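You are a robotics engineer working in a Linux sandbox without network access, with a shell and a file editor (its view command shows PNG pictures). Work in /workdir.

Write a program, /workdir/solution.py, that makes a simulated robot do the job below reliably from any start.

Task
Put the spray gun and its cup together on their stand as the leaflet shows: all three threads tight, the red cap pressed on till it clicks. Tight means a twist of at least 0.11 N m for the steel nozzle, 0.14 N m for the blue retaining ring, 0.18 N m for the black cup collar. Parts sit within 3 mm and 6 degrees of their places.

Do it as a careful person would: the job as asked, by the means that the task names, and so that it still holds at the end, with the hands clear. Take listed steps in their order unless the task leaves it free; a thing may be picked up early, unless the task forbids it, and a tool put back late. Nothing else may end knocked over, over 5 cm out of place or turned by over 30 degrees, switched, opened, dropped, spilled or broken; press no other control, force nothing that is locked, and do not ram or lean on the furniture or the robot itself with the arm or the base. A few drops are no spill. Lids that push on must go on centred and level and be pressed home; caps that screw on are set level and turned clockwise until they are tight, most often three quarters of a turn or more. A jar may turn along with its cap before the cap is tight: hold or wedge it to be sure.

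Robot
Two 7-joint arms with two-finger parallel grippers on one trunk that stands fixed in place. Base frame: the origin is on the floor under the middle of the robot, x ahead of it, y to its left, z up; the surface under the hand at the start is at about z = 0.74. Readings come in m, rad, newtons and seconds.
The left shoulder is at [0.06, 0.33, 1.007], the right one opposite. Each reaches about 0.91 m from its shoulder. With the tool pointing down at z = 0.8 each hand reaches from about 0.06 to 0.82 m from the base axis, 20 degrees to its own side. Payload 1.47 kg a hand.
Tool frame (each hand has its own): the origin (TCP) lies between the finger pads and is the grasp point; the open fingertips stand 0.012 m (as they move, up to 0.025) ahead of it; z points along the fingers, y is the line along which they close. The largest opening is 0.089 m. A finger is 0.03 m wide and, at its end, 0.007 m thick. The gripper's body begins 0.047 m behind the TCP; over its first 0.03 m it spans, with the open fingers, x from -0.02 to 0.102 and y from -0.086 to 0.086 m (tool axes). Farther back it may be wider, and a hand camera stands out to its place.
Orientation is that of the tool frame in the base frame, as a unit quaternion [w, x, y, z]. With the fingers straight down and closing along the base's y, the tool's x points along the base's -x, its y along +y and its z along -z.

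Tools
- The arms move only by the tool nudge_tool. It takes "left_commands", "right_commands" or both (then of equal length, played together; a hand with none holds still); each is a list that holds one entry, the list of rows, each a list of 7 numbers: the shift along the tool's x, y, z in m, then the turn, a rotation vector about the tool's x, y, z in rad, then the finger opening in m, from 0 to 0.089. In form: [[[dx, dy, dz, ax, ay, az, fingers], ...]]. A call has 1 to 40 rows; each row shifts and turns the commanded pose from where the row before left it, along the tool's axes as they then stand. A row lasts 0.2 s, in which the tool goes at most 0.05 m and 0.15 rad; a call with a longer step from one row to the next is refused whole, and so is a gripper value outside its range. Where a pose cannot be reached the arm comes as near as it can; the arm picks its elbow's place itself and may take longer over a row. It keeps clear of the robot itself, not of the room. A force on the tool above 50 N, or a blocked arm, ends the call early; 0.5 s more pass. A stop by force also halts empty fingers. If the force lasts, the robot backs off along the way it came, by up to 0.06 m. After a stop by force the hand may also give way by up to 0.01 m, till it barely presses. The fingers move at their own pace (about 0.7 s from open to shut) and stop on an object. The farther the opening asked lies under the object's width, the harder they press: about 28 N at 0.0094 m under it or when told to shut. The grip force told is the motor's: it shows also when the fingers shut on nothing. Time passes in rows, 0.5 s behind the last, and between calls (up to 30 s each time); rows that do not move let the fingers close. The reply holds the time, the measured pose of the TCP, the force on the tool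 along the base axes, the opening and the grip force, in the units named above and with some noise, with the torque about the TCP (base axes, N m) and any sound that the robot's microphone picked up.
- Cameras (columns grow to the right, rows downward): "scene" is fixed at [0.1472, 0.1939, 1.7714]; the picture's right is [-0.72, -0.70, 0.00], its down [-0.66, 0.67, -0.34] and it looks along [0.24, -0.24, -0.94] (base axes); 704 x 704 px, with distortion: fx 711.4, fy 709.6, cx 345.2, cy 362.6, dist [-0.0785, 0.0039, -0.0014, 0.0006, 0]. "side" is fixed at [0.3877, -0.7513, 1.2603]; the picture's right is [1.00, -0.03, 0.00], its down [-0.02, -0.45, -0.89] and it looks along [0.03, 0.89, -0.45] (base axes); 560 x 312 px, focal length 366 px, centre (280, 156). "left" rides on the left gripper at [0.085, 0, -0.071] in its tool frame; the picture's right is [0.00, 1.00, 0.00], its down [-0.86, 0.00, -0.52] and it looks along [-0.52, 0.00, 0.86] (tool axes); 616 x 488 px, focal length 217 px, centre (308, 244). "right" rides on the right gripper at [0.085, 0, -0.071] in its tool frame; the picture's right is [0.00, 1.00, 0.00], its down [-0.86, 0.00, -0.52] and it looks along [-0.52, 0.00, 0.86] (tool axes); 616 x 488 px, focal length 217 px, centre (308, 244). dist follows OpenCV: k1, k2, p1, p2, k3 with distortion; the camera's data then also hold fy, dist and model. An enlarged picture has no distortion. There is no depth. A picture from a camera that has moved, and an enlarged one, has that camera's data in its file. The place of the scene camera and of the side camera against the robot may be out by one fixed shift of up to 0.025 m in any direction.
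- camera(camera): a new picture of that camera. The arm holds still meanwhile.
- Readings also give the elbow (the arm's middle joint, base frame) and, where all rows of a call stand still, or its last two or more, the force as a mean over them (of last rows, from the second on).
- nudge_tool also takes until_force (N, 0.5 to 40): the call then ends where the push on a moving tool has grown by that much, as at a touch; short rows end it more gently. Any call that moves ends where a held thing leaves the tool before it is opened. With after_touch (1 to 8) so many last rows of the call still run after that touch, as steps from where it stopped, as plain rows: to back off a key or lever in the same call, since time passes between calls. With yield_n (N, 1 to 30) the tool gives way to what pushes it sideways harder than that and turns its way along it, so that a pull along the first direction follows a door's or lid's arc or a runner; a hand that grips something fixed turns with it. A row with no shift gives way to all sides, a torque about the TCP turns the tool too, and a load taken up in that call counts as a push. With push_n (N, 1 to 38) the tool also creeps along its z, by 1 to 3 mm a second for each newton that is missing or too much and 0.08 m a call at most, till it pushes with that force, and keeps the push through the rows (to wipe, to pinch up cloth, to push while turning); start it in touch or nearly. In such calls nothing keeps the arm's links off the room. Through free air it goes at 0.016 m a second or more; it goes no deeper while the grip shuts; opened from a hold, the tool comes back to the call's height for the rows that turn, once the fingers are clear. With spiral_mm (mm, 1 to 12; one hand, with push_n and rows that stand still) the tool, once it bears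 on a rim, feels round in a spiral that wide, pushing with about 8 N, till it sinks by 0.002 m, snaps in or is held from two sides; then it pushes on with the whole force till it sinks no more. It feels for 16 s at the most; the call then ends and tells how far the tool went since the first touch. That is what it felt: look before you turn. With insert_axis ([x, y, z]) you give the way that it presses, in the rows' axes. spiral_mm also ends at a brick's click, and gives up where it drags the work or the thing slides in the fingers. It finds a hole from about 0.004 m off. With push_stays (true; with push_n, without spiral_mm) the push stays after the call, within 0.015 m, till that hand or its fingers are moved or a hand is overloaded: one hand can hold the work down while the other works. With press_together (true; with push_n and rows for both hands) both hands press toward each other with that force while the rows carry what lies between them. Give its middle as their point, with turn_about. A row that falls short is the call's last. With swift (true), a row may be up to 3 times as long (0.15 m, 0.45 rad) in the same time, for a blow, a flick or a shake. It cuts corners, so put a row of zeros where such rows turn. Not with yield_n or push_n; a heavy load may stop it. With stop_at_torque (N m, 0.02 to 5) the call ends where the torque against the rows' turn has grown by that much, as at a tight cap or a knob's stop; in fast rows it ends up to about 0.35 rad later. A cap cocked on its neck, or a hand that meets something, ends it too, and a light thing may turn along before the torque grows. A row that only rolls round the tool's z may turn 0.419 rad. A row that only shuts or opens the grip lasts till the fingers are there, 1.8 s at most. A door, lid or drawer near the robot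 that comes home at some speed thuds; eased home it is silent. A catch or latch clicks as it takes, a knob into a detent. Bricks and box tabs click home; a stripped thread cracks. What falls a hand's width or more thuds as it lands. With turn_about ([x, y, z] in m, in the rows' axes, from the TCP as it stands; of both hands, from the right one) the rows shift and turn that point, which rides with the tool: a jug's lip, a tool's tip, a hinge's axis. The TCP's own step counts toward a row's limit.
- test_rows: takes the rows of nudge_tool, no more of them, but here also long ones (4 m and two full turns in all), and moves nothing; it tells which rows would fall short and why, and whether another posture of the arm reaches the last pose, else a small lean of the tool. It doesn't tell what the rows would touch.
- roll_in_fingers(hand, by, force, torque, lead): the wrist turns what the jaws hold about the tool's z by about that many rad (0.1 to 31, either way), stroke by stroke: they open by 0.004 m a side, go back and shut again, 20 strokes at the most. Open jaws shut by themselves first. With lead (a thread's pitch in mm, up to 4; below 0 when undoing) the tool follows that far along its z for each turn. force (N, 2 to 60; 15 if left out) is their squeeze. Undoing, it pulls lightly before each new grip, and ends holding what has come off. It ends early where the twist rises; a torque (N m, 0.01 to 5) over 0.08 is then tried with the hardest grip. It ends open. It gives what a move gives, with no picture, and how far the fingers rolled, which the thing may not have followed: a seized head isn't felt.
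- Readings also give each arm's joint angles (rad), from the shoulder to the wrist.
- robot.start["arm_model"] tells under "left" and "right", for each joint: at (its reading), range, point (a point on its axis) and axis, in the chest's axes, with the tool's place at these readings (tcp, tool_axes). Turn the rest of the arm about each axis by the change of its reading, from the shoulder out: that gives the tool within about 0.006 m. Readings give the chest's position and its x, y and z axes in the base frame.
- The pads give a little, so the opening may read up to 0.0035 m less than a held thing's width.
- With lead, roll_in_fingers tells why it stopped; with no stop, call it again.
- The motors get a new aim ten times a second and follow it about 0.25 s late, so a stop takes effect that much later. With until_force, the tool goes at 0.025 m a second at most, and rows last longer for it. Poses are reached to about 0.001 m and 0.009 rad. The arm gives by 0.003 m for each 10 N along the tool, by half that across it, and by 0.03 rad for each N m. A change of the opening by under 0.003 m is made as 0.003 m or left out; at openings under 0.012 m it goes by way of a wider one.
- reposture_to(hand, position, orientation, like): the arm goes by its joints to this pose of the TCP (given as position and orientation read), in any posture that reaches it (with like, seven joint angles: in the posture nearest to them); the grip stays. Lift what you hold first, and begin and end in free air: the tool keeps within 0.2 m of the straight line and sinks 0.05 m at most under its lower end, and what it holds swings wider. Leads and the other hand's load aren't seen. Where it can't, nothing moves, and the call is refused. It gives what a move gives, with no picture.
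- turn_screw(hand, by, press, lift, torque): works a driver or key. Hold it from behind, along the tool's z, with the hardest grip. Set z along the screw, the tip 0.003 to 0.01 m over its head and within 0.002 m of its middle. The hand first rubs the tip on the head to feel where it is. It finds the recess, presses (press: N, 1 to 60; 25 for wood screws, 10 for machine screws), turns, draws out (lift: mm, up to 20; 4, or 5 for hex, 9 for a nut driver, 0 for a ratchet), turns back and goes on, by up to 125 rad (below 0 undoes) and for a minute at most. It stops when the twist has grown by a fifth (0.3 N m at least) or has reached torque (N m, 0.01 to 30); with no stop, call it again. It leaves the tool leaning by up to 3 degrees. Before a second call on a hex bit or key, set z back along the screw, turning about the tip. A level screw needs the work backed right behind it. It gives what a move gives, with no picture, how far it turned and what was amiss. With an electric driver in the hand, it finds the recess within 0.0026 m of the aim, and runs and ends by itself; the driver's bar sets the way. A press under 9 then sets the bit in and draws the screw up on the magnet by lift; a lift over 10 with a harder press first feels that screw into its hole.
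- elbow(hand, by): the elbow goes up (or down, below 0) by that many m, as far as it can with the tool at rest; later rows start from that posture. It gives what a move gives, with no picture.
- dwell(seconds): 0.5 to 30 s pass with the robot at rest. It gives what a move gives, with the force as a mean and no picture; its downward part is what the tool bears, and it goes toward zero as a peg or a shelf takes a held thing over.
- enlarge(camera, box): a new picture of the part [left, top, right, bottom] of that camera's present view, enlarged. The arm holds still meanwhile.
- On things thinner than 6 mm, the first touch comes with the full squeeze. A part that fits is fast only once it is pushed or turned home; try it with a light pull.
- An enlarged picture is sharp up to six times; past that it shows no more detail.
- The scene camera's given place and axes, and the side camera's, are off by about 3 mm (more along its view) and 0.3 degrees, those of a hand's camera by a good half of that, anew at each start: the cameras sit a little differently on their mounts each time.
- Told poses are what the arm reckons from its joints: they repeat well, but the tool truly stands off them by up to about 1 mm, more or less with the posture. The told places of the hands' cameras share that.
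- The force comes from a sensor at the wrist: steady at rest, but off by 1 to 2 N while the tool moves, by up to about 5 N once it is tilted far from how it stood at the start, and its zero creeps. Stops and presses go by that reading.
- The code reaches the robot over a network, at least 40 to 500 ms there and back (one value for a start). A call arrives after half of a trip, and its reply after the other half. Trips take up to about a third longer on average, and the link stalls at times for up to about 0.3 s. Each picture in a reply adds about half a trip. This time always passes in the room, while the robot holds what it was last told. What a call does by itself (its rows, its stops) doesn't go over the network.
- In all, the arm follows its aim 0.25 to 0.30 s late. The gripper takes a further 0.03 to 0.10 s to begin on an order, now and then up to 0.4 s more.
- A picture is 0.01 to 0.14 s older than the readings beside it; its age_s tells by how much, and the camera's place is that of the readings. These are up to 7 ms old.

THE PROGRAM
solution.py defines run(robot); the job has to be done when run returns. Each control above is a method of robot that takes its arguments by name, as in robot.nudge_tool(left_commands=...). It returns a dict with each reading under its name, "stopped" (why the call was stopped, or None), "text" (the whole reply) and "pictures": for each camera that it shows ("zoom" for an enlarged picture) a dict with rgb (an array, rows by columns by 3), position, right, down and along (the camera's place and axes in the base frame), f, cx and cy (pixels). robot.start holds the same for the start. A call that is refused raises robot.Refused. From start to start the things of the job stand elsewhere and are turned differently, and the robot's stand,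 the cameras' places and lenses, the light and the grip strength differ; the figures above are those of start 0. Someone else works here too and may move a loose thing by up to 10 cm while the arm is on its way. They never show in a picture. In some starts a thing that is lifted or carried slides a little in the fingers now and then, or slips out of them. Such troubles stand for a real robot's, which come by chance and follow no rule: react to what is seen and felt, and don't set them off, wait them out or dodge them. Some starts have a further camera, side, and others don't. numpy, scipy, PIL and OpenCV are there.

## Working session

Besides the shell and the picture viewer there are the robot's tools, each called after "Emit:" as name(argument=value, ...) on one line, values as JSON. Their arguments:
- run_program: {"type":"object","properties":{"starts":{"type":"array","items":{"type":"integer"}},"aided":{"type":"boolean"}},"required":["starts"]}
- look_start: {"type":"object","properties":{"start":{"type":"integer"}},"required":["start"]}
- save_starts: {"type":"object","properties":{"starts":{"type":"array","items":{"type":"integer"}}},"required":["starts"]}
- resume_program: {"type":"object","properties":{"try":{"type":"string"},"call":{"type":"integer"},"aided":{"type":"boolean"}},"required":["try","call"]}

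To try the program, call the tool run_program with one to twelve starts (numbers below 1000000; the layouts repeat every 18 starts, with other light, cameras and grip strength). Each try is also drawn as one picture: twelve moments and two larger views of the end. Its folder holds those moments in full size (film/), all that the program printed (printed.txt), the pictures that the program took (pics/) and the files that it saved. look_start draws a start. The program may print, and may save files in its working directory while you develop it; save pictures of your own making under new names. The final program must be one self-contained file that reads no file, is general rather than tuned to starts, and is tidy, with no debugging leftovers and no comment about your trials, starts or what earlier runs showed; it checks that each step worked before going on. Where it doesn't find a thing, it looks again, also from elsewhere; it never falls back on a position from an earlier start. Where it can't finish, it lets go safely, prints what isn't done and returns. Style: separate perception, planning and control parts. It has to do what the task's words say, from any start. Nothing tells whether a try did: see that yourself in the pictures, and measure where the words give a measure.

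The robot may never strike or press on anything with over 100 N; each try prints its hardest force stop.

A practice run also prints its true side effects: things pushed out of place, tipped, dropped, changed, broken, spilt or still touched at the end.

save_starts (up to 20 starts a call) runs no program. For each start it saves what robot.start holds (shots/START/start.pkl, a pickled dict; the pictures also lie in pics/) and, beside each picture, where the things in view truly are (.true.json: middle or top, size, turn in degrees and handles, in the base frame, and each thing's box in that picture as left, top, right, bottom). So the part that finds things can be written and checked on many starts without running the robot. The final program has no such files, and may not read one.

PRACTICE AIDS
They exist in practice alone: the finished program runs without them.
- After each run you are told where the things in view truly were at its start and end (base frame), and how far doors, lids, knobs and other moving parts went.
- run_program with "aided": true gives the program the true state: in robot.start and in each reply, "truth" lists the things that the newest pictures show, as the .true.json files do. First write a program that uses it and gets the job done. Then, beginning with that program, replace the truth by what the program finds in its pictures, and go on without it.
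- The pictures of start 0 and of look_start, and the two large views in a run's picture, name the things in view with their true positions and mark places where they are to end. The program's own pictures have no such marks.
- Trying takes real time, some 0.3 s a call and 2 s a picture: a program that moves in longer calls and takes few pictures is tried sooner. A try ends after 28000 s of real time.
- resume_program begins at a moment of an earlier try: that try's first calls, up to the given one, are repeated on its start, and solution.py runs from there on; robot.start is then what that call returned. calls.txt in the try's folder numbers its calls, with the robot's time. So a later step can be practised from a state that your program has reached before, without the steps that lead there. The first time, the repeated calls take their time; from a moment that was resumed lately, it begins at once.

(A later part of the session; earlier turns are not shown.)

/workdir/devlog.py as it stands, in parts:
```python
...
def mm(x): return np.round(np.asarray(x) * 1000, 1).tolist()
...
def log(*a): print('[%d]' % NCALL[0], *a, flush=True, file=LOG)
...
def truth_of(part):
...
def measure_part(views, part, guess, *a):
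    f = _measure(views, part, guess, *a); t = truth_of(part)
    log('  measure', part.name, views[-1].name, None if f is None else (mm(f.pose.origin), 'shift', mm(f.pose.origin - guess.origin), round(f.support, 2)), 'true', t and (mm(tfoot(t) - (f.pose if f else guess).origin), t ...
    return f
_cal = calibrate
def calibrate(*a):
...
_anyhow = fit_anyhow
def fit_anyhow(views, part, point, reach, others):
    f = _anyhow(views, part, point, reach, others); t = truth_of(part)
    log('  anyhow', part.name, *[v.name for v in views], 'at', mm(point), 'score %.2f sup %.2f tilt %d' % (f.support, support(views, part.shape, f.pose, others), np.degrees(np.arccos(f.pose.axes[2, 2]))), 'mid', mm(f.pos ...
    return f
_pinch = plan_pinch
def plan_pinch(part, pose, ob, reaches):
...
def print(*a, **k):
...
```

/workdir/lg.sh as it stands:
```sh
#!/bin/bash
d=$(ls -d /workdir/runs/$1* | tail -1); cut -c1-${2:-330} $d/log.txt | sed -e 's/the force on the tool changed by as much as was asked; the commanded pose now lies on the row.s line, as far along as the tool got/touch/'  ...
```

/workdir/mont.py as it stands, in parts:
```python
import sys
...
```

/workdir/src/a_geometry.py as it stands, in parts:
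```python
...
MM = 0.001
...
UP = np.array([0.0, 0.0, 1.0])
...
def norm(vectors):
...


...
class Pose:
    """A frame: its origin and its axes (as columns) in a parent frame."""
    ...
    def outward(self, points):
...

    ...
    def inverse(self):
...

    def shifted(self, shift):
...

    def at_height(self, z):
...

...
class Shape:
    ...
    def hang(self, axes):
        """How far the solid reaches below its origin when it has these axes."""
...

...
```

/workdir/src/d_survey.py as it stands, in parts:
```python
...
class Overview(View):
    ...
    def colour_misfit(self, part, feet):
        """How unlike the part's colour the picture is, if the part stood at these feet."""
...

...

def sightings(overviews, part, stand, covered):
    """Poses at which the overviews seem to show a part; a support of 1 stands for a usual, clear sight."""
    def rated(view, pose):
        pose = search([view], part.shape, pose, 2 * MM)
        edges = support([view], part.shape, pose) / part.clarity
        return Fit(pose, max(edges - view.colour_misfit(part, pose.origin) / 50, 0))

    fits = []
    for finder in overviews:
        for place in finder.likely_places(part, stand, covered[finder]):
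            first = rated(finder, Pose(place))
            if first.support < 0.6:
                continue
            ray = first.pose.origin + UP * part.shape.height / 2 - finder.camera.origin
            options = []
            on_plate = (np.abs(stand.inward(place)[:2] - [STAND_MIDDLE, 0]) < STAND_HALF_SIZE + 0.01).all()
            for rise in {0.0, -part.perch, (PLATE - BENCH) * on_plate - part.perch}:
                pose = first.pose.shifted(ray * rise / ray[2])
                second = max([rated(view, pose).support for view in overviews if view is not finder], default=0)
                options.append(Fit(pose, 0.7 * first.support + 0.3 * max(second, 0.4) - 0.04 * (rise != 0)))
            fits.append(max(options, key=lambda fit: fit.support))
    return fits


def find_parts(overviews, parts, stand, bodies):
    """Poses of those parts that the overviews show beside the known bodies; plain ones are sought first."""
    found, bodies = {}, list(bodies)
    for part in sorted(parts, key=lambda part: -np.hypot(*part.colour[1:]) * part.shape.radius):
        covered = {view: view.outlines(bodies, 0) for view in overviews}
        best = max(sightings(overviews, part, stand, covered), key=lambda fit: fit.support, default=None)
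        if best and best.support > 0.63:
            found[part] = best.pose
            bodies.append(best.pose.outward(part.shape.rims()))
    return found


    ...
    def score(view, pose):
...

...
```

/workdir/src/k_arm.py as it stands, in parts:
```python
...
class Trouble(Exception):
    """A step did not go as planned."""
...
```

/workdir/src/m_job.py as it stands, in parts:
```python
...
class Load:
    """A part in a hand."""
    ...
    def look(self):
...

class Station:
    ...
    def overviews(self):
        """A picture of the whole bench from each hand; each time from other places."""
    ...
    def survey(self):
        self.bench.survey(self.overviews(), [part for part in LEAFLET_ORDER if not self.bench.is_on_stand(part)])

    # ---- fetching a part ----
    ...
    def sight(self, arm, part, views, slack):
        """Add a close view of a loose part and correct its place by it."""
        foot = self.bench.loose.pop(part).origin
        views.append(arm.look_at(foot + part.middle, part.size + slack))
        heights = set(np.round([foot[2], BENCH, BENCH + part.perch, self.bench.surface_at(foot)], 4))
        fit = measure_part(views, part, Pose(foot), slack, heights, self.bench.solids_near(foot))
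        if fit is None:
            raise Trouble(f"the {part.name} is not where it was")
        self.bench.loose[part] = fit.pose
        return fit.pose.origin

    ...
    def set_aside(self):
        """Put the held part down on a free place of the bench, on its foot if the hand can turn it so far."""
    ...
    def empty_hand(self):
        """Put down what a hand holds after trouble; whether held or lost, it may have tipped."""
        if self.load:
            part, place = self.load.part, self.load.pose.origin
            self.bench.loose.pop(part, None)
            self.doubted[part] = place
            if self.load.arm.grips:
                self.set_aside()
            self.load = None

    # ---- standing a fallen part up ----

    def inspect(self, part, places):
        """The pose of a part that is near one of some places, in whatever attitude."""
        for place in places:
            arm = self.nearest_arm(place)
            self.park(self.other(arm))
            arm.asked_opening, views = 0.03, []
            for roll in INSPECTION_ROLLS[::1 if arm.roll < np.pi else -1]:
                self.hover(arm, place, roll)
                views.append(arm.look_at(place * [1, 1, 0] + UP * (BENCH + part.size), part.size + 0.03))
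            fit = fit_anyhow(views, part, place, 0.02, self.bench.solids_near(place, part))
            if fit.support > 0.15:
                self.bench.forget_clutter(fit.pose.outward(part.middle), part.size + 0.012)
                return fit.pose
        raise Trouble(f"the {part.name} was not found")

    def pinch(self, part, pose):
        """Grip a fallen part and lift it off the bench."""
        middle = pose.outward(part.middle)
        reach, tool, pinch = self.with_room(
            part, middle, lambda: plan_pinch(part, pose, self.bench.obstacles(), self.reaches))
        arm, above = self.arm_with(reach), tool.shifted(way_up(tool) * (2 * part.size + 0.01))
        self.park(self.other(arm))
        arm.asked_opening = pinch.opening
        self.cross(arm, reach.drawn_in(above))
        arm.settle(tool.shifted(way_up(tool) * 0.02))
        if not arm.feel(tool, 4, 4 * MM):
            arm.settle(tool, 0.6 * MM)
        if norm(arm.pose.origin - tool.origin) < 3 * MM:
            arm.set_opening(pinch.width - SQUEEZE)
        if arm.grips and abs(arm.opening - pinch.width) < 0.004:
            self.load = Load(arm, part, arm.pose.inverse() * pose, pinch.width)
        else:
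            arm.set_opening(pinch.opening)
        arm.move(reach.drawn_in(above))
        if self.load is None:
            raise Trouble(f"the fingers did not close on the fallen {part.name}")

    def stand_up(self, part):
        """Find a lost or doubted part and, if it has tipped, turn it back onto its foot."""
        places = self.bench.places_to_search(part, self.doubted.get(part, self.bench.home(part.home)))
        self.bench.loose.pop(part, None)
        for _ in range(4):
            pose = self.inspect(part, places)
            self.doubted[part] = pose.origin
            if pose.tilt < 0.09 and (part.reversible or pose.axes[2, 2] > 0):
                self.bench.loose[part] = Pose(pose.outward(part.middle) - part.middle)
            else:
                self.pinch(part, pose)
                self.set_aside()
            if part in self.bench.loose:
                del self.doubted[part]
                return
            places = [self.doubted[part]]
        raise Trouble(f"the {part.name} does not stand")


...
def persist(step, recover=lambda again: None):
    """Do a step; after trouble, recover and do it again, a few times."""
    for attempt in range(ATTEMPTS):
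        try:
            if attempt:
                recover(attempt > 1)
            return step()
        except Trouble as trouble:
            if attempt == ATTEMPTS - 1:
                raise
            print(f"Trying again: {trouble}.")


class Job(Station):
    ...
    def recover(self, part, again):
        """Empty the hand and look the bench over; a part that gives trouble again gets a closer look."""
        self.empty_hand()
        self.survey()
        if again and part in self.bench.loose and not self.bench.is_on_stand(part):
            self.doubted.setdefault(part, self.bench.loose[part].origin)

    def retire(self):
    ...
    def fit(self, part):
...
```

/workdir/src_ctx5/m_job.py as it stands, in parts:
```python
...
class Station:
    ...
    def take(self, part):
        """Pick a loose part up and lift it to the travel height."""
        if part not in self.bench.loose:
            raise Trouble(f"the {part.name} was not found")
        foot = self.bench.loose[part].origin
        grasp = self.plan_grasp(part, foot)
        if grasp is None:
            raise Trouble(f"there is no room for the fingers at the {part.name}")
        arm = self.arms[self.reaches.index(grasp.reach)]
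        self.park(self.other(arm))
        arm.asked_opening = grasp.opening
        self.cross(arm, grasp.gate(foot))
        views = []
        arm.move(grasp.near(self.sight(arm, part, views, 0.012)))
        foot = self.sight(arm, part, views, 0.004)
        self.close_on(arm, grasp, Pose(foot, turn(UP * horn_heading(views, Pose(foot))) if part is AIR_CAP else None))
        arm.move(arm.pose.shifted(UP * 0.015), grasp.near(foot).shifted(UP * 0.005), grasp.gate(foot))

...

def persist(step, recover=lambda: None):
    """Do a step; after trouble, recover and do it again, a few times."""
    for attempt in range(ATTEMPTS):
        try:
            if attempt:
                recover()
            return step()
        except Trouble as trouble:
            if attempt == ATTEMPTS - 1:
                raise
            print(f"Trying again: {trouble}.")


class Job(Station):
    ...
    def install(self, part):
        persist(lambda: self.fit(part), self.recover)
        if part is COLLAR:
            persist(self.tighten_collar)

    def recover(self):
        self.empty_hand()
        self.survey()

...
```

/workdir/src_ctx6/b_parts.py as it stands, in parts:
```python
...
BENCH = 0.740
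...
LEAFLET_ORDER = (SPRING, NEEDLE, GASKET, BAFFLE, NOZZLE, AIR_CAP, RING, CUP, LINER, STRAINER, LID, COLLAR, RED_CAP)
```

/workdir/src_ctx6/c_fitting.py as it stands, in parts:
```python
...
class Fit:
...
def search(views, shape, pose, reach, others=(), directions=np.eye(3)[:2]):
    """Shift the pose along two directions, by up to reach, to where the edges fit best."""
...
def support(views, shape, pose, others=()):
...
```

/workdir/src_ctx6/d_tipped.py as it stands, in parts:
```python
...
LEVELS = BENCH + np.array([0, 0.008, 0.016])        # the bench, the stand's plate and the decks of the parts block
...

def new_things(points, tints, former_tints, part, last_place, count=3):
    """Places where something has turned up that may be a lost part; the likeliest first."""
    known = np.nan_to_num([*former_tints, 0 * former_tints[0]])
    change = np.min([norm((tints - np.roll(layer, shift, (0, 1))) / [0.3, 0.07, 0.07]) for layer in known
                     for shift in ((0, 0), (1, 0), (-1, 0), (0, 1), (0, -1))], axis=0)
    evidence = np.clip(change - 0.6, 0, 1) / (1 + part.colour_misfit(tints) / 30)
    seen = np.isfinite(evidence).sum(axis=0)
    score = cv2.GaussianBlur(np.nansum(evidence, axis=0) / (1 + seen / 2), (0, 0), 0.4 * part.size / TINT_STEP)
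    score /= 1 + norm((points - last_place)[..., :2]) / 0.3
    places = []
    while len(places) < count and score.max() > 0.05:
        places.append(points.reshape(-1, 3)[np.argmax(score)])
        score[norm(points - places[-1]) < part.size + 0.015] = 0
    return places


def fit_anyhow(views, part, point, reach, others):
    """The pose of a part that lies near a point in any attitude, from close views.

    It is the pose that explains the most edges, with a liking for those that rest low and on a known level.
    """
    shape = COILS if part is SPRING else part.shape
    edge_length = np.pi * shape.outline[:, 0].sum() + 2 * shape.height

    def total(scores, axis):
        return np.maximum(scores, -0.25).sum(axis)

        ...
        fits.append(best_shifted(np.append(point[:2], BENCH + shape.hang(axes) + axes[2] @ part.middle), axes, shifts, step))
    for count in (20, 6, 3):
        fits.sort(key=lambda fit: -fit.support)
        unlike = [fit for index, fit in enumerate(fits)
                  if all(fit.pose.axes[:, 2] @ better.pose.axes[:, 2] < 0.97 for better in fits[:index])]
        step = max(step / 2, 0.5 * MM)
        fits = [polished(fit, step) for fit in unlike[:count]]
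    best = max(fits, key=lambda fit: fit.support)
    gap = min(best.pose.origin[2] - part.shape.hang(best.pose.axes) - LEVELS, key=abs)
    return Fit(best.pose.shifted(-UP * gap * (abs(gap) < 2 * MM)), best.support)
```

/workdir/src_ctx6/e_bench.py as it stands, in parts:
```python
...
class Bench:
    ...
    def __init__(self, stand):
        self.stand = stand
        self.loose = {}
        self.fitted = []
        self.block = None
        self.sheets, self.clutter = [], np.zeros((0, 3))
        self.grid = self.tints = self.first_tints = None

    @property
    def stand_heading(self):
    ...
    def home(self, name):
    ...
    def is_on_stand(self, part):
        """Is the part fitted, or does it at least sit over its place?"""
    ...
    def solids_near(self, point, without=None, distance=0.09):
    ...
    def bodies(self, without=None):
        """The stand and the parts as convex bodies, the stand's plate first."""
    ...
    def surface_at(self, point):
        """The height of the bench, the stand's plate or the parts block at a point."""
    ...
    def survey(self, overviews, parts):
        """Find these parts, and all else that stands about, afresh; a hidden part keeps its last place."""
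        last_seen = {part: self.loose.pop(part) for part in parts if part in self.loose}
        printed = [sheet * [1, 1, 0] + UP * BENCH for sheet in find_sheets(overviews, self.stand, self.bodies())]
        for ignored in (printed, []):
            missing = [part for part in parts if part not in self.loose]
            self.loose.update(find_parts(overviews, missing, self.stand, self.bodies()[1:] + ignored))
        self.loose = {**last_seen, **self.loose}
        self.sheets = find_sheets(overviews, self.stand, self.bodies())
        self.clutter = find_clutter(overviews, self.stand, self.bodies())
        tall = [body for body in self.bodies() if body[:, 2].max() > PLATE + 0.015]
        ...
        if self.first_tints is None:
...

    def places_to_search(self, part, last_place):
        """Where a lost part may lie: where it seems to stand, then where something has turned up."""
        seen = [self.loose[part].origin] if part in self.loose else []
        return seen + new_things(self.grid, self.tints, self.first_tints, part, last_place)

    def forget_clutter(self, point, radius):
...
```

```bash
cd /workdir; cat runs/02[89]*/log.txt runs/03*/log.txt | grep -a "anyhow" | python3 -c "
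import sys,re,numpy as np
rows=[]
for l in sys.stdin:
    m=re.search(r'anyhow (.*?) (v\d+) .*score (\S+) sup (\S+) tilt (\d+) .*true (.*)',l); t=eval(m.group(6))
    rows.append((m.group(1),bool(t) and np.linalg.norm(t[0])<8,float(m.group(3)),float(m.group(4)),int(m.group(5)),t and t[1]))
for n in sorted({r[0] for r in rows}):
    print(n); print('   pos',' '.join('%.2f/%.2f(%d:%d)'%r[2:] for r in rows if r[0]==n and r[1])); print('   neg',' '.join('%.2f/%.2f'%r[2:4] for r in rows if r[0]==n and not r[1]))
"; cat runs/02[6-9]*/log.txt runs/03*/log.txt | grep -a "in hand" | python3 -c "
import sys,re,numpy as np
rows=[]
for l in sys.stdin:
    m=re.search(r'in hand (.*?) (v\d+) .*slide (\S+) match (\S+) true (.*)',l); t=eval(m.group(5))
    if t: rows.append((m.group(1),float(m.group(3)),float(m.group(4)),t[0][2],t[1]))
for n in sorted({r[0] for r in rows}):
    R=[r for r in rows if r[0]==n]; m=np.array([r[2] for r in R])
    print(n,len(R),'match min %.2f p10 %.2f med %.2f'%(m.min(),np.percentile(m,10),np.median(m)),'| odd:',[r[1:] for r in R if abs(r[1]-r[3])>1.5 or abs(r[3])>2 or r[4]>4 and r[4]<176])
"
```

```text
black baffle ring
   pos 1.03/0.81(0:0) 0.99/0.81(1:0) 0.96/0.73(1:0) 0.53/0.60(89:90)
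   neg 0.32/0.22
black cup collar
   pos 0.48/0.55(2:0)
   neg 
blue retaining ring
   pos 0.81/0.72(180:180) 0.45/0.67(90:90)
   neg 0.11/0.33 0.14/0.21 0.04/0.26 0.11/0.28 0.06/0.23 0.14/0.26 0.11/0.14 0.10/0.27 0.13/0.25 0.11/0.30 0.15/0.23 0.14/0.22 0.16/0.30 0.07/0.24 0.14/0.27 0.06/0.30
green strainer
   pos 0.58/0.63(0:0) 0.57/0.71(0:0)
   neg 
grey outer cup
   pos 0.36/0.58(89:90) 0.37/0.37(6:0) 0.41/0.39(0:0) 0.40/0.40(0:0) 0.42/0.44(1:0) 0.40/0.40(0:0)
   neg 
needle spring
   pos 0.24/0.32(89:90) 0.29/0.60(0:0) 0.26/0.30(88:90) 0.25/0.35(91:90) 0.26/0.37(91:90) 0.28/0.27(89:90) 0.28/0.35(90:90)
   neg 0.12/0.26 0.11/0.12 0.14/0.22
paint needle
   pos 0.53/0.49(91:90) 0.57/0.51(93:90) 0.61/0.52(89:90) 0.34/0.40(0:0) 0.51/0.64(0:0) 0.58/0.55(89:90)
   neg 0.52/0.57 0.14/0.14 0.16/0.25 0.07/0.25
steel nozzle
   pos 0.36/0.60(89:90) 0.33/0.60(89:90) 0.28/0.51(89:90)
   neg 0.14/0.25
white cup liner
   pos 
   neg 0.11/0.24 0.13/0.19 0.22/0.29 0.17/0.45 0.16/0.43 0.12/0.18 0.23/0.32 0.22/0.59 0.21/0.58
white gasket
   pos 1.03/0.67(0:0) 1.08/0.82(2:0) 1.12/0.84(0:0) 1.09/0.71(2:0) 1.09/0.81(0:0) 1.11/0.77(0:0) 1.14/0.63(1:0)
   neg 
black baffle ring 37 match min 0.56 p10 0.61 med 0.88 | odd: []
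black cup collar 37 match min 0.29 p10 0.45 med 0.76 | odd: [(-1.5, 0.62, -2.1, 0), (-1.0, 0.56, 2.2, 3), (0.0, 0.45, -3.0, 180), (-0.2, 0.52, -2.9, 179), (-0.5, 0.51, -3.5, 180), (0.2, 0.87, 1.9, 0)]
blue retaining ring 34 match min 0.37 p10 0.46 med 0.73 | odd: [(4.0, 0.78, 4.6, 0), (3.8, 0.51, 4.4, 0)]
brass air cap 37 match min 0.63 p10 0.77 med 0.90 | odd: []
green strainer 29 match min 0.81 p10 0.82 med 0.90 | odd: []
grey outer cup 30 match min 0.63 p10 0.66 med 0.84 | odd: [(11.2, 0.66, 12.8, 1), (11.2, 0.63, 11.9, 1)]
needle spring 33 match min 0.54 p10 0.70 med 0.79 | odd: []
paint needle 37 match min 0.11 p10 0.42 med 0.61 | odd: [(18.5, 0.3, 1.8, 0), (10.5, 0.11, 1.7, 0), (8.0, 0.51, -0.1, 0)]
red spout cap 30 match min 0.60 p10 0.64 med 0.78 | odd: []
steel nozzle 38 match min 0.42 p10 0.62 med 0.75 | odd: [(4.8, 0.7, 5.2, 1), (5.8, 0.42, 7.9, 0)]
white cup liner 23 match min 0.68 p10 0.71 med 0.86 | odd: []
white gasket 27 match min 0.47 p10 0.62 med 0.71 | odd: []
yellow cup lid 29 match min 0.73 p10 0.85 med 0.92 | odd: []
```

```bash
cd /workdir; cat runs/02[6-9]*/log.txt runs/03*/log.txt | grep -a "  fitted" | python3 -c "
import sys,re,numpy as np
rows=[]
for l in sys.stdin:
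    m=re.search(r'fitted (.*?) (v\d+) rise (\S+) support (\S+) true (\(.*\)|None)',l); t=eval(m.group(5))
    if t: rows.append((m.group(1),float(m.group(3)),float(m.group(4)),t[0][2],round(float(np.hypot(*t[0][:2])),1)))
for n in sorted({r[0] for r in rows}):
    R=[r for r in rows if r[0]==n]; ok=[r for r in R if r[2]>.4 and abs(r[1])<3.3]; m=np.array([r[2] for r in ok]); e=np.array([r[1]-r[3] for r in ok])
    print(n,len(R),'sup min %.2f med %.2f'%(m.min(),np.median(m)),'err %.1f..%.1f'%(e.min(),e.max()),'true z',sorted({r[3] for r in R}),'| rejected:',[r[1:] for r in R if r not in ok])
"; ./lg.sh 032_start143 230 | grep -v "\] state\|roll_in_fingers" | awk -F'[][]' '$2>=80 && $2<=260' | grep -v "measure\|in hand" | head -50
```

```text
black baffle ring 13 sup min 0.65 med 0.85 err -0.5..2.0 true z [0.0] | rejected: []
black cup collar 12 sup min 0.47 med 0.70 err -0.3..2.7 true z [-0.7, 0.3, 10.3] | rejected: [(13.0, 0.27, 10.3, 5.7), (3.0, 0.24, 10.3, 5.7), (14.5, 0.35, 10.3, 5.7), (14.5, 0.26, 10.3, 5.7)]
blue retaining ring 11 sup min 0.65 med 0.82 err 0.0..1.5 true z [0.0] | rejected: []
brass air cap 12 sup min 0.72 med 0.79 err -0.5..1.0 true z [0.0] | rejected: []
green strainer 9 sup min 0.49 med 0.70 err -1.0..1.5 true z [0.0] | rejected: []
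grey outer cup 9 sup min 0.55 med 0.69 err 0.5..2.0 true z [0.0] | rejected: []
paint needle 27 sup min 0.48 med 0.68 err -2.0..3.0 true z [-98.0, 0.0] | rejected: [(14.5, 0.29, 0.0, 2.1), (11.0, 0.28, 0.0, 2.1), (23.0, 0.28, 0.0, 2.1), (45.5, 0.27, 0.0, 2.1), (0.5, 0.2, -98.0, 157.4), (10.5, 0.26, -98.0, 157.4), (7.0, 0.22, -98.0, 157.4), (10.5, 0.21, -98.0, 157.4), (13.0, 0.3, 0.0, 1.1), (12.5, 0.31, 0.0, 1.1), (2.5, 0.24, 0.0, 1.4), (13.0, 0.22, 0.0, 1.4), (16.0, 0.24, 0.0, 1.4), (47.0, 0.21, 0.0, 1.4)]
red spout cap 9 sup min 0.47 med 0.84 err -1.7..1.3 true z [0.2] | rejected: [(-0.5, 0.34, 0.2, 1.9), (0.0, 0.35, 0.2, 1.9)]
steel nozzle 12 sup min 0.79 med 0.83 err -1.0..2.5 true z [0.0] | rejected: []
white cup liner 9 sup min 0.46 med 0.74 err 0.0..2.5 true z [0.0] | rejected: []
white gasket 15 sup min 0.44 med 0.77 err -1.5..1.5 true z [0.0] | rejected: [(-0.5, 0.29, 0.0, 1.4), (-2.0, 0.39, 0.0, 1.4)]
yellow cup lid 9 sup min 0.62 med 0.78 err -0.5..1.5 true z [-0.0] | rejected: []
[80] PRINT DROP paint needle from [366.9, 23.6, 746.0] -> ([306.0, 54.0, 745.0], 'tilt', 90)
[80] PRINT Trying again: injected.
[93] survey: missing [] sheets 2 clutter 9157 block True
[101]   anyhow paint needle v097 v099 v101 at [448.7, -145.5, 746.0] score 0.07 sup 0.25 tilt 18 mid [453.6, -154.8, 769.4] true ([-147.6, 208.8, -24.4], 90)
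[111]   anyhow paint needle v107 v109 v111 at [320.1, 58.2, 748.0] score 0.58 sup 0.55 tilt 89 mid [305.6, 54.3, 744.8] true ([0.4, -0.3, 0.2], 90)
[111]   pinch left roll 5.1 lean 21 slope 0 w 9.0 bite 3.1 cost 2.7 release 67 stands True [306.6, 54.6, 769.3] cpu 2
[121]   held v121 w 0.0091 true ([-0.5, -1.1, -0.1], 90)
[121] plan paint needle [354.6, -132.3, 740.0] right roll 5.0 lean 0 aside 0 room 54 t 276.2
[127]   set aside v127 [355.0, -132.6, 819.1] [-0.92 -1.04  2.06  2.62  0.11 -0.94  1.  ] true ([355.0, -132.0, 769.0], 0)
[127] plan paint needle [354.7, -132.8, 740.0] right roll 5.0 lean 0 aside 0 room 53 t 294.3
[147]   lowered [0.0, 0.5, -13.0] F [ 0.3  0.2 -0.2]
[150]   fitted paint needle v150 rise -1.0 support 0.66 true ([-0.2, 0.6, 0.0], 0, 123.0)
[150] plan white gasket [366.7, -32.5, 756.0] left roll 5.4 lean 0 aside 0 room 6 t 333.1
[171]   lowered [-0.2, -0.2, -14.1] F [ 0.1 -0.6 -0.5]
[174]   fitted white gasket v174 rise 0.0 support 0.68 true ([-0.3, -0.1, 0.0], 0, -78.0)
[174] plan black baffle ring [452.5, 202.8, 740.0] left roll 5.4 lean 0 aside 0 room 21 t 374.9
[185]     left | heard: thud | F [0.2, -0.6, -0.4]
[186] PRINT DROP black baffle ring from [451.7, 204.3, 740.0] -> ([466.0, 194.0, 755.0], 'tilt', 90)
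[186] PRINT Trying again: injected.
[197] survey: missing [] sheets 2 clutter 8799 block True
[206]   anyhow black baffle ring v202 v204 v206 at [778.1, -87.8, 740.0] score 0.32 sup 0.22 tilt 81 mid [757.4, -90.1, 771.4] true ([-291.4, 284.1, -16.4], 90)
[206]   pinch None None cpu 11
[206] PRINT Trying again: there is no room for the fingers at the black baffle ring.
[219] survey: missing ['black baffle ring'] sheets 2 clutter 8787 block True
[228]   anyhow black baffle ring v224 v226 v228 at [465.7, 194.6, 748.0] score 0.53 sup 0.60 tilt 89 mid [465.7, 194.6, 755.0] true ([0.3, -0.6, -0.0], 90)
[228]   pinch right roll 1.2 lean 22 slope 0 w 30.0 bite 5.5 cost 1.8 release 65 stands True [447.7, 200.2, 769.6] cpu 1
[243]   held v243 w 0.0299 true ([-0.5, 0.4, 0.2], 90)
[243] plan black baffle ring [432.9, 212.2, 740.0] left roll 1.5 lean 0 aside 0 room 25 t 574.4
[250]   set aside v250 [432.7, 212.2, 769.5] [ 1.37  0.91 -0.26  2.07  0.44 -0.89  0.13] true ([434.0, 215.0, 744.0], 0)
[250] plan black baffle ring [432.9, 213.0, 740.0] left roll 1.5 lean 0 aside 0 room 25 t 592.5
```

```bash
cd /workdir; ./lg.sh 032_start142 230 | grep -v "\] state\|roll_in_fingers" | grep -v "in hand" | tail -32;  ./lg.sh 032_start143 330 | tail -22
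```

```text
[275] plan blue retaining ring [698.3, -87.1, 740.0] right roll 1.5 lean 0 aside 0 room 29 t 558.8
[281]   measure blue retaining ring v281 ([693.7, -84.7, 740.0], 'shift', [-4.6, 2.4, 0.0], 0.65) true ([0.3, 0.7, 0.0], 0)
[283]   measure blue retaining ring v283 ([693.8, -85.6, 740.0], 'shift', [0.1, -0.8, 0.0], 0.7) true ([0.2, 1.6, 0.0], 0)
[292]     right | heard: thud | F [0.5, 0.0, 0.0]
[293] PRINT DROP blue retaining ring from [693.8, -85.6, 740.0] -> ([615.0, -317.0, 753.0], 'tilt', 180)
[293] PRINT Trying again: injected.
[306] survey: missing ['blue retaining ring'] sheets 1 clutter 6493 block True
[315]   anyhow blue retaining ring v311 v313 v315 at [612.1, -314.1, 748.0] score 0.81 sup 0.72 tilt 180 mid [615.2, -317.8, 752.7] true ([-0.2, 0.8, 0.3], 180)
[315]   pinch right roll 5.0 lean 29 slope 0 w 42.4 bite 14.3 cost 5.9 release 59 stands False [614.1, -322.6, 769.1] cpu 3
[321]   held v321 w 0.0428 true ([-0.8, -0.1, 0.3], 179)
[321] plan blue retaining ring [622.1, -213.6, 740.0] right roll 5.0 lean 0 aside 0 room 34 t 662.1
[327]   set aside v327 [612.0, -218.9, 806.1] [ 0.32  0.36 -0.18  2.3   2.62  0.63 -2.8 ] true ([620.0, -208.0, 762.0], 90)
[335]   anyhow blue retaining ring v331 v333 v335 at [622.1, -213.6, 740.0] score 0.45 sup 0.67 tilt 90 mid [620.2, -209.8, 761.3] true ([-0.2, 1.8, 0.7], 90)
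[335]   pinch right roll 2.9 lean 23 slope 0 w 42.4 bite 14.3 cost 1.0 release 67 stands True [633.4, -203.6, 769.9] cpu 0
[344]   held v344 w 0.0428 true ([0.5, -1.0, 0.5], 90)
[344] plan blue retaining ring [622.1, -213.6, 740.0] right roll 3.6 lean 0 aside 0 room 27 t 736.2
[351]   set aside v351 [622.9, -213.0, 785.0] [-0.16  0.79  0.17  2.36 -0.45 -1.12 -0.11] true ([622.0, -211.0, 753.0], 0)
[351] plan blue retaining ring [622.5, -213.4, 740.0] right roll 3.6 lean 0 aside 0 room 27 t 751.8
[355]   measure blue retaining ring v355 ([622.6, -212.9, 740.0], 'shift', [0.1, 0.6, 0.0], 0.63) true ([-0.6, 1.9, 0.0], 0)
[357]   measure blue retaining ring v357 ([621.9, -213.1, 740.0], 'shift', [-0.7, -0.2, 0.0], 0.63) true ([0.1, 2.1, 0.0], 0)
[369]   lowered [-0.1, -0.6, -19.3] F [ 0.2 -0.4  0.3]
[376]   fitted blue retaining ring v376 rise 1.0 support 0.89 true ([-0.6, 0.8, 0.0], 0, 111.0) -90.0
[376] plan grey outer cup [639.7, 205.9, 740.0] left roll 5.9 lean 0 aside 0 room 40 t 894.9
[382]   measure grey outer cup v382 ([636.5, 208.5, 740.0], 'shift', [-3.2, 2.6, 0.0], 0.45) true ([1.5, -0.5, 0.0], 0)
[384]   measure grey outer cup v384 None true ([31.5, 55.5, 0.0], 0)
[384] PRINT Trying again: the grey outer cup is not where it was.
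[397] survey: missing [] sheets 1 clutter 6525 block True
[397] plan grey outer cup [669.5, 262.4, 740.0] left roll 5.9 lean 0 aside 0 room 36 t 919.9
[402]   measure grey outer cup v402 ([666.5, 265.0, 740.0], 'shift', [-3.0, 2.6, 0.0], 0.43) true ([1.5, -1.0, 0.0], 0)
[404]   measure grey outer cup v404 None true ([1.5, -1.0, 0.0], 0)
[404] PRINT Trying again: the grey outer cup is not where it was.
[417] survey: missing [] sheets 1 clutter 7112 block True
[504] survey: missing [] sheets 2 clutter 8584 block True
[513]   anyhow black cup collar v509 v511 v513 at [624.9, 150.5, 740.0] score 0.48 sup 0.55 tilt 2 mid [623.4, 149.7, 749.3] true ([0.6, 0.3, -1.3], 0)
[513] plan black cup collar [623.4, 149.7, 741.4] left roll 2.0 lean 0 aside 0 room 18 t 1288.5
[515]   measure black cup collar v515 ([624.0, 150.4, 741.4], 'shift', [0.6, 0.7, 0.0], 0.64) true ([0.0, -0.4, -1.4], 0)
[517]   measure black cup collar v517 ([623.7, 149.9, 741.4], 'shift', [-0.3, -0.5, -0.0], 0.55) true ([0.3, 0.1, -1.4], 0)
[527]   in hand black cup collar v527 w 0.0601 slide 0.2 match 0.87 true ([0.3, 0.0, 1.9], 0)
[533]   in hand black cup collar v533 w 0.0601 slide 0.2 match 0.29 true ([-0.3, -0.4, 1.5], 0)
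[533]   lowered [0.3, -0.4, 63.5] F [ 0.5 -1.5 -0.2]
[548]   fitted black cup collar v548 rise 3.0 support 0.80 true ([-0.8, -0.8, 0.3], 0, 35.0)
[548] state tighten
[566]   stroke [(-0.05, 0.04), (-0.08, 0.04), (-0.04, 0.0), (0.07, -0.09), (0.12, -0.13), (0.22, -0.22), (0.24, -0.26), (0.36, -0.37)] F [ 0.8 -2.4 -0.8] [1.7 0.5 3.2] [ 1.64  0.88 -0.72  1.9  -1.55  0.6   2.67]
[576] state spout_cap
[576] plan red spout cap [367.1, -243.2, 740.0] right roll 4.1 lean 0 aside 0 room 99 t 1473.7
[579]   measure red spout cap v579 ([366.7, -242.9, 740.0], 'shift', [-0.4, 0.4, 0.0], 0.88) true ([1.3, -0.1, 0.0], 0)
[581]   measure red spout cap v581 ([367.0, -242.7, 740.0], 'shift', [0.4, 0.2, 0.0], 0.91) true ([1.0, -0.3, 0.0], 0)
[587]   in hand red spout cap v587 w 0.0221 slide 0.0 match 0.76 true ([-0.1, -0.4, -0.6], 0)
[593]   in hand red spout cap v593 w 0.0221 slide 0.2 match 0.69 true ([0.1, -0.0, -0.9], 1)
[594]     right | the right tool went since the first touch: [-0.0001, 0.0024, -0.005] stopped in row 3 (right hand): it sank and bears again, or is held from two sides; the commanded pose is now the measured one | F [0.2, -1.5, 2.2]
[595]   lowered [0.8, 3.3, 97.3] F [-0.2 -1.9  6. ]
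[597]     right | heard: snap | F [-0.7, -3.3, 10.3]
[601]   fitted red spout cap v601 rise 1.5 support 0.47 true ([-0.1, 1.7, 0.2], 0, 52.0)
[604] PRINT The gun and its cup are assembled.
```

```bash
cd /workdir; python3 - <<'EOF'
def sub(path, old, new, n=1):
    s = open(path).read(); assert s.count(old) >= 1, (path, old); open(path, 'w').write(s.replace(old, new, n))
sub('src/d_survey.py', '''def sightings(overviews, part, stand, covered):
    """Poses at which the overviews seem to show a part; a support of 1 stands for a usual, clear sight."""
    def rated(view, pose):
        pose = search([view], part.shape, pose, 2 * MM)
        edges = support([view], part.shape, pose) / part.clarity
        return Fit(pose, max(edges - view.colour_misfit(part, pose.origin) / 50, 0))

    fits = []
''', '''def rated(overview, part, pose):
    """The fit of a part close to a pose; a support of 1 stands for a usual, clear sight."""
    pose = search([overview], part.shape, pose, 2 * MM)
    edges = support([overview], part.shape, pose) / part.clarity
    return Fit(pose, max(edges - overview.colour_misfit(part, pose.origin) / 50, 0))


def sightings(overviews, part, stand, covered):
    """Poses at which the overviews seem to show a part."""
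    fits = []
''')
sub('src/d_survey.py', 'rated(finder, Pose(place))', 'rated(finder, part, Pose(place))')
sub('src/d_survey.py', 'rated(view, pose).support', 'rated(view, part, pose).support')
sub('src/d_survey.py', '''def find_parts(overviews, parts, stand, bodies):
    """Poses of those parts that the overviews show beside the known bodies; plain ones are sought first."""
''', '''def find_parts(overviews, parts, stand, bodies, ruled_out):
    """Poses of those parts that the overviews show beside the known bodies; plain ones are sought first."""
''')
sub('src/d_survey.py', '''        best = max(sightings(overviews, part, stand, covered), key=lambda fit: fit.support, default=None)
''', '''        fits = [fit for fit in sightings(overviews, part, stand, covered) if not ruled_out(part, fit.pose.origin)]
        best = max(fits, key=lambda fit: fit.support, default=None)
''')
sub('src/d_tipped.py', '''def new_things(points, tints, former_tints, part, last_place, count=3):''', '''def new_things(points, tints, former_tints, part, last_place):''')
sub('src/d_tipped.py', 'while len(places) < count and score.max() > 0.05:', 'while score.max() > 0.05:')
sub('src/d_tipped.py', '''    """The pose of a part that lies near a point in any attitude, from close views.
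''', '''    """The pose of a part that lies near a point in any attitude, from close views; None if they do not show it.
''')
sub('src/d_tipped.py', '''    gap = min(best.pose.origin[2] - part.shape.hang(best.pose.axes) - LEVELS, key=abs)
    return Fit(best.pose.shifted(-UP * gap * (abs(gap) < 2 * MM)), best.support)
''', '''    if best.support < 0.2 or support(views, part.shape, best.pose, others) < 0.38 * part.clarity:
        return None
    gap = min(best.pose.origin[2] - part.shape.hang(best.pose.axes) - LEVELS, key=abs)
    return best.pose.shifted(-UP * gap * (abs(gap) < 2 * MM))
''')
sub('src/e_bench.py', '''        self.grid = self.tints = self.first_tints = None
''', '''        self.grid = self.tints = self.first_tints = None
        self.searched = {part: [] for part in LEAFLET_ORDER}        # places where a close look did not show a part
''')
sub('src/e_bench.py', '''        """Find these parts, and all else that stands about, afresh; a hidden part keeps its last place."""
        last_seen = {part: self.loose.pop(part) for part in parts if part in self.loose}
''', '''        """Find these parts and all else that stands about; a hidden part keeps its last place."""
        last_seen = {part: self.loose.pop(part) for part in parts if part in self.loose
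                     and all(rated(view, part, self.loose[part]).support < 0.7 for view in overviews)}
''')
sub('src/e_bench.py', 'self.bodies()[1:] + ignored))', 'self.bodies()[1:] + ignored, self.ruled_out))')
sub('src/e_bench.py', '''    def places_to_search(self, part, last_place):
        """Where a lost part may lie: where it seems to stand, then where something has turned up."""
        seen = [self.loose[part].origin] if part in self.loose else []
        return seen + new_things(self.grid, self.tints, self.first_tints, part, last_place)
''', '''    def ruled_out(self, part, point):
        return any(norm((point - place)[:2]) < 0.012 for place in self.searched[part])

    def places_to_search(self, part, last_place):
        """The likeliest places where something has turned up that may be a lost part."""
        places = new_things(self.grid, self.tints, self.first_tints, part, last_place)
        return [place for place in places if not self.ruled_out(part, place)][:3]

    def standing(self, part, point):
        """The pose of a part that stands with its foot about at a point."""
        level = min(self.surface_at(point), BENCH + part.perch, key=lambda z: abs(z - point[2]))
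        return Pose(point).at_height(level if abs(level - point[2]) < 3 * MM else point[2])
''')
sub('src/m_job.py', '''        self.bench.survey(self.overviews(), [part for part in LEAFLET_ORDER if not self.bench.is_on_stand(part)])
''', '''        upright = [part for part in LEAFLET_ORDER if not self.bench.is_on_stand(part) and part not in self.doubted]
        self.bench.survey(self.overviews(), upright)
''')
sub('src/m_job.py', '''            fit = fit_anyhow(views, part, place, 0.02, self.bench.solids_near(place, part))
            if fit.support > 0.15:
                self.bench.forget_clutter(fit.pose.outward(part.middle), part.size + 0.012)
                return fit.pose
        raise''', '''            pose = fit_anyhow(views, part, place, 0.02, self.bench.solids_near(place))
            if pose:
                self.bench.forget_clutter(pose.outward(part.middle), part.size + 0.012)
                return pose
            self.bench.searched[part].append(place)
        self.doubted.pop(part, None)
        raise''')
sub('src/m_job.py', '''        self.bench.loose.pop(part, None)
        for _ in range(4):
            pose = self.inspect(part, places)''', '''        for _ in range(4):
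            pose = self.inspect(part, places)''')
sub('src/m_job.py', '''                self.bench.loose[part] = Pose(pose.outward(part.middle) - part.middle)
            else:
                self.pinch(part, pose)
                self.set_aside()
            if part in self.bench.loose:
                del self.doubted[part]
                return
''', '''                self.bench.loose[part] = self.bench.standing(part, pose.outward(part.middle) - part.middle)
            else:
                self.pinch(part, pose)
                self.set_aside()
            if part in self.bench.loose:
                del self.doubted[part]
                return
''')
sub('src/m_job.py', '''        """Put down what a hand holds after trouble; whether held or lost, it may have tipped."""
        if self.load:
            part, place = self.load.part, self.load.pose.origin
            self.bench.loose.pop(part, None)
            self.doubted[part] = place
            if self.load.arm.grips:
                self.set_aside()
            self.load = None
''', '''        """Put down what a hand holds after trouble; whether held or lost, it may have tipped."""
        if self.load:
            part, place = self.load.part, self.load.pose.origin
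            if self.load.arm.grips:
                self.set_aside()
            self.load = None
            self.doubt(part, self.doubted.get(part, place))

    def doubt(self, part, place):
        """Note that a part needs a close look before it is taken."""
        self.doubted[part] = self.bench.loose.pop(part, Pose(place)).origin
''')
sub('src/m_job.py', '''        self.empty_hand()
        self.survey()
        if again and part in self.bench.loose and not self.bench.is_on_stand(part):
            self.doubted.setdefault(part, self.bench.loose[part].origin)
''', '''        self.empty_hand()
        self.survey()
''')
EOF
grep -n "again\|doubted" src/m_job.py
```

```text
55:        self.doubted = {}       # parts that may not stand upright, with the places where they were last
127:        upright = [part for part in LEAFLET_ORDER if not self.bench.is_on_stand(part) and part not in self.doubted]
209:        """Take a part that has slid, and that now bears on something, at the usual height again."""
247:            self.doubted[part] = spot
258:            self.doubt(part, self.doubted.get(part, place))
262:        self.doubted[part] = self.bench.loose.pop(part, Pose(place)).origin
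280:        self.doubted.pop(part, None)
306:        """Find a lost or doubted part and, if it has tipped, turn it back onto its foot."""
307:        places = self.bench.places_to_search(part, self.doubted.get(part, self.bench.home(part.home)))
310:            self.doubted[part] = pose.origin
317:                del self.doubted[part]
319:            places = [self.doubted[part]]
331:def persist(step, recover=lambda again: None):
332:    """Do a step; after trouble, recover and do it again, a few times."""
341:            print(f"Trying again: {trouble}.")
359:        persist(lambda: self.fit(part), lambda again: self.recover(part, again))
365:    def recover(self, part, again):
366:        """Empty the hand and look the bench over; a part that gives trouble again gets a closer look."""
383:            if part in self.doubted or part not in self.bench.loose:
441:        """A part that was lost right over its place may have fallen into it; one that needs fastening is taken again."""
443:        if part is SPRING or part not in self.doubted or norm((self.doubted[part] - home)[:2]) > 0.012:
456:        self.doubted.pop(part, None)
468:            self.doubted[part] = place.origin
```

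```bash
cd /workdir; python3 - <<'EOF'
def sub(path, old, new, n=1):
    s = open(path).read(); assert s.count(old) >= 1, (path, old); open(path, 'w').write(s.replace(old, new, n))
M='src/m_job.py'
sub(M, '''        """Put down what a hand holds after trouble; whether held or lost, it may have tipped."""
        if self.load:
            part, place = self.load.part, self.load.pose.origin
            if self.load.arm.grips:
                self.set_aside()
            self.load = None
            self.doubt(part, self.doubted.get(part, place))

    def doubt(self, part, place):
        """Note that a part needs a close look before it is taken."""
        self.doubted[part] = self.bench.loose.pop(part, Pose(place)).origin
''', '''        """After trouble, put down what a hand holds or note where it has lost it."""
        if self.load and self.load.arm.grips:
            self.set_aside()
        elif self.load:
            self.doubted[self.load.part] = self.load.pose.origin
            self.load = None
''')
sub(M, '''        if fit is None:
            raise Trouble(f"the {part.name} is not where it was")''', '''        if fit is None:
            self.doubted[part] = foot
            raise Trouble(f"the {part.name} is not where it was")''')
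sub(M, '''        self.doubted.pop(part, None)
        raise Trouble(f"the {part.name} was not found")''', '''        raise Trouble(f"the {part.name} was not found")''')
s=open(M).read(); a=s.index('        places = self.bench.places_to_search('); b=s.index('        raise Trouble(f"the {part.name} does not stand")')
s=s[:a]+'''        places = self.bench.places_to_search(part, self.doubted.pop(part, self.bench.home(part.home)))
        for _ in range(4):
            pose = self.inspect(part, places)
            if pose.tilt < 0.09 and (part.reversible or pose.axes[2, 2] > 0):
                self.bench.loose[part] = self.bench.standing(part, pose.outward(part.middle) - part.middle)
            else:
                self.pinch(part, pose)
                self.set_aside()
            if part in self.bench.loose:
                return
            places = [self.doubted.pop(part)]
'''+s[b:]
open(M,'w').write(s)
sub(M, '''        middle = pose.outward(part.middle)
        reach, tool, pinch''', '''        self.doubted[part] = middle = pose.outward(part.middle)
        reach, tool, pinch''')
sub(M, '''            self.load = Load(arm, part, arm.pose.inverse() * pose, pinch.width)
''', '''            self.load = Load(arm, part, arm.pose.inverse() * pose, pinch.width)
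            del self.doubted[part]
''')
sub(M, '''def persist(step, recover=lambda again: None):''', '''def persist(step, recover=lambda: None):''')
sub(M, 'recover(attempt > 1)', 'recover()')
sub(M, 'lambda again: self.recover(part, again))', 'self.recover)')
sub(M, '''    def recover(self, part, again):
        """Empty the hand and look the bench over; a part that gives trouble again gets a closer look."""
''', '''    def recover(self):
''')
sub(M, 'if part in self.doubted or part not in self.bench.loose:', 'if part not in self.bench.loose:')
sub('src/e_bench.py', 'return [place for place in places if not self.ruled_out(part, place)][:3]', 'return ([place for place in places if not self.ruled_out(part, place)] or places)[:3]')
sub('devlog.py', '''def fit_anyhow(views, part, point, reach, others):
    f = _anyhow(views, part, point, reach, others); t = truth_of(part)
''', '''def fit_anyhow(views, part, point, reach, others):
    p = _anyhow(views, part, point, reach, others); t = truth_of(part)
    if p is None: log('  anyhow none', part.name, *[v.name for v in views], 'at', mm(point), 'true', t and (mm(t['centre']), t['tilt'])); return None
    f = Fit(p, 0)
''')
sub('devlog.py', 'np.degrees(np.arccos(f.pose.axes[2, 2]))', 'np.degrees(np.arccos(np.clip(f.pose.axes[2, 2], -1, 1)))')
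sub('devlog.py', '''t['tilt']))
    return f
_pinch''', '''t['tilt']))
    return p
_pinch''')
EOF
./lg.sh 027_start124 250 | awk -F'[][]' '$2>=335' | grep -v "\] state" | head -40
```

```text
[338]     left | stopped in row 14 (left hand): the held thing left the tool; the commanded pose is now the measured one | F [-0.8, 0.4, 0.6]
[338] PRINT Trying again: the left arm was stopped: stopped in row 14 (left hand): the held thing left the tool; the commanded pose is now the measured one.
[349] survey: missing [] sheets 3 clutter 7423 block True
[349] plan black cup collar [486.3, 219.9, 740.0] left roll 5.9 lean 0 aside 0 room 20 t 719.3
[352]   measure black cup collar v352 ([486.7, 221.3, 740.0], 'shift', [0.4, 1.3, 0.0], 0.67) true ([-0.7, -0.3, 0.0], 180)
[354]   measure black cup collar v354 None true ([-0.7, -0.3, 0.0], 180)
[354] PRINT Trying again: the black cup collar is not where it was.
[365] survey: missing [] sheets 3 clutter 5462 block True
[365] plan black cup collar [483.8, 221.7, 740.0] left roll 5.9 lean 0 aside 0 room 22 t 739.3
[368]   measure black cup collar v368 ([486.7, 221.2, 740.0], 'shift', [2.8, -0.5, 0.0], 0.65) true ([-0.7, -0.2, 0.0], 180)
[370]   measure black cup collar v370 None true ([-0.7, -0.2, 0.0], 180)
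[370] PRINT Trying again: the black cup collar is not where it was.
[381] survey: missing [] sheets 3 clutter 6959 block True
[381] plan black cup collar [484.3, 220.9, 740.0] left roll 5.9 lean 0 aside 0 room 21 t 758.3
[384]   measure black cup collar v384 ([486.9, 221.1, 740.0], 'shift', [2.6, 0.2, 0.0], 0.64) true ([-0.9, -0.1, 0.0], 180)
[386]   measure black cup collar v386 ([486.6, 221.0, 740.0], 'shift', [-0.3, -0.1, 0.0], 0.44) true ([-0.6, -0.0, 0.0], 180)
[393]   in hand black cup collar v393 w 0.0597 slide 0.0 match 0.90 true ([-0.0, -0.1, 0.6], 180)
[396]   in hand black cup collar v396 w 0.0597 slide -0.2 match 0.85 true ([0.4, 0.1, 0.7], 180)
[397]     left | the left tool went since the first touch: [0.0024, 0.0011, -0.0002] | F [-3.4, 1.5, 7.7]
[399]   in hand black cup collar v399 w 0.0597 slide -0.2 match 0.79 true ([0.1, 0.2, 0.3], 179)
[400]     left | the left tool went since the first touch: [-0.0009, -0.001, -0.0003] | F [0.6, 1.5, 5.0]
[402]   in hand black cup collar v402 w 0.0597 slide -0.5 match 0.81 true ([0.6, -0.2, -0.1], 180)
[403]     left | the left tool went since the first touch: [-0.0021, -0.0007, -0.0001] | F [1.1, 1.4, 4.9]
[403]   lowered [-1.0, -2.6, 70.0] F [1.1 1.4 4.9]
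[403] PRINT Trying again: the black cup collar does not go on.
[403] plan black cup collar [424.4, 233.6, 740.0] left roll 0.6 lean 0 aside 0 room 76 t 849.4
[420] survey: missing [] sheets 4 clutter 7516 block True
[420] plan black cup collar [425.0, 234.4, 740.0] left roll 0.4 lean 0 aside 0 room 69 t 869.1
[424]   measure black cup collar v424 ([425.5, 233.1, 740.0], 'shift', [0.5, -1.2, 0.0], 0.57) true ([-0.5, 0.9, 3.0], 180)
[426]   measure black cup collar v426 ([425.9, 232.7, 740.0], 'shift', [0.4, -0.4, 0.0], 0.47) true ([-0.9, 1.3, 3.0], 180)
[433]   in hand black cup collar v433 w 0.0588 slide 0.0 match 0.45 true ([1.8, -0.0, -3.0], 180)
[438]   in hand black cup collar v438 w 0.0588 slide -0.2 match 0.52 true ([1.7, 0.3, -2.9], 179)
[439]     left | the left tool went since the first touch: [-0.0054, 0.0016, -0.0004] | F [-0.8, -1.1, 6.7]
[441]   in hand black cup collar v441 w 0.0588 slide -0.5 match 0.51 true ([1.1, 0.1, -3.5], 180)
[441]   lowered [-4.8, 2.2, 64.5] F [ 0.2 -0.1  1.2]
[456]   fitted black cup collar v456 rise 13.0 support 0.27 true ([-5.3, 2.1, 10.3], 180, 46.0)
[459]   fitted black cup collar v459 rise 3.0 support 0.24 true ([-5.3, 2.1, 10.3], 180, 46.0)
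[461]   fitted black cup collar v461 rise 14.5 support 0.35 true ([-5.3, 2.1, 10.3], 180, 46.0)
[463]   fitted black cup collar v463 rise 14.5 support 0.26 true ([-5.3, 2.1, 10.3], 180, 46.0)
[463] PRINT Giving up: the black cup collar does not sit in its place.
```

```bash
cd /workdir; python3 - <<'EOF'
def sub(path, old, new, n=1):
    s = open(path).read(); assert s.count(old) >= 1, (path, old); open(path, 'w').write(s.replace(old, new, n))
M='src/m_job.py'
sub(M, '''        """After trouble, put down what a hand holds or note where it has lost it."""
        if self.load and self.load.arm.grips:
            self.set_aside()
        elif self.load:
            self.doubted[self.load.part] = self.load.pose.origin
            self.load = None
''', '''        """Put down what a hand holds after trouble; whether held or lost, it may have tipped."""
        load = self.load
        if load:
            if load.arm.grips:
                self.set_aside()
            self.bench.loose.pop(load.part, None)
            self.doubted[load.part], self.load = load.pose.origin, None
''')
EOF
d=runs/027_start124; python3 mont.py g 3 520 $d/v352.jpg $d/v424.jpg $d/v426.jpg
```

```text
(no output)
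```

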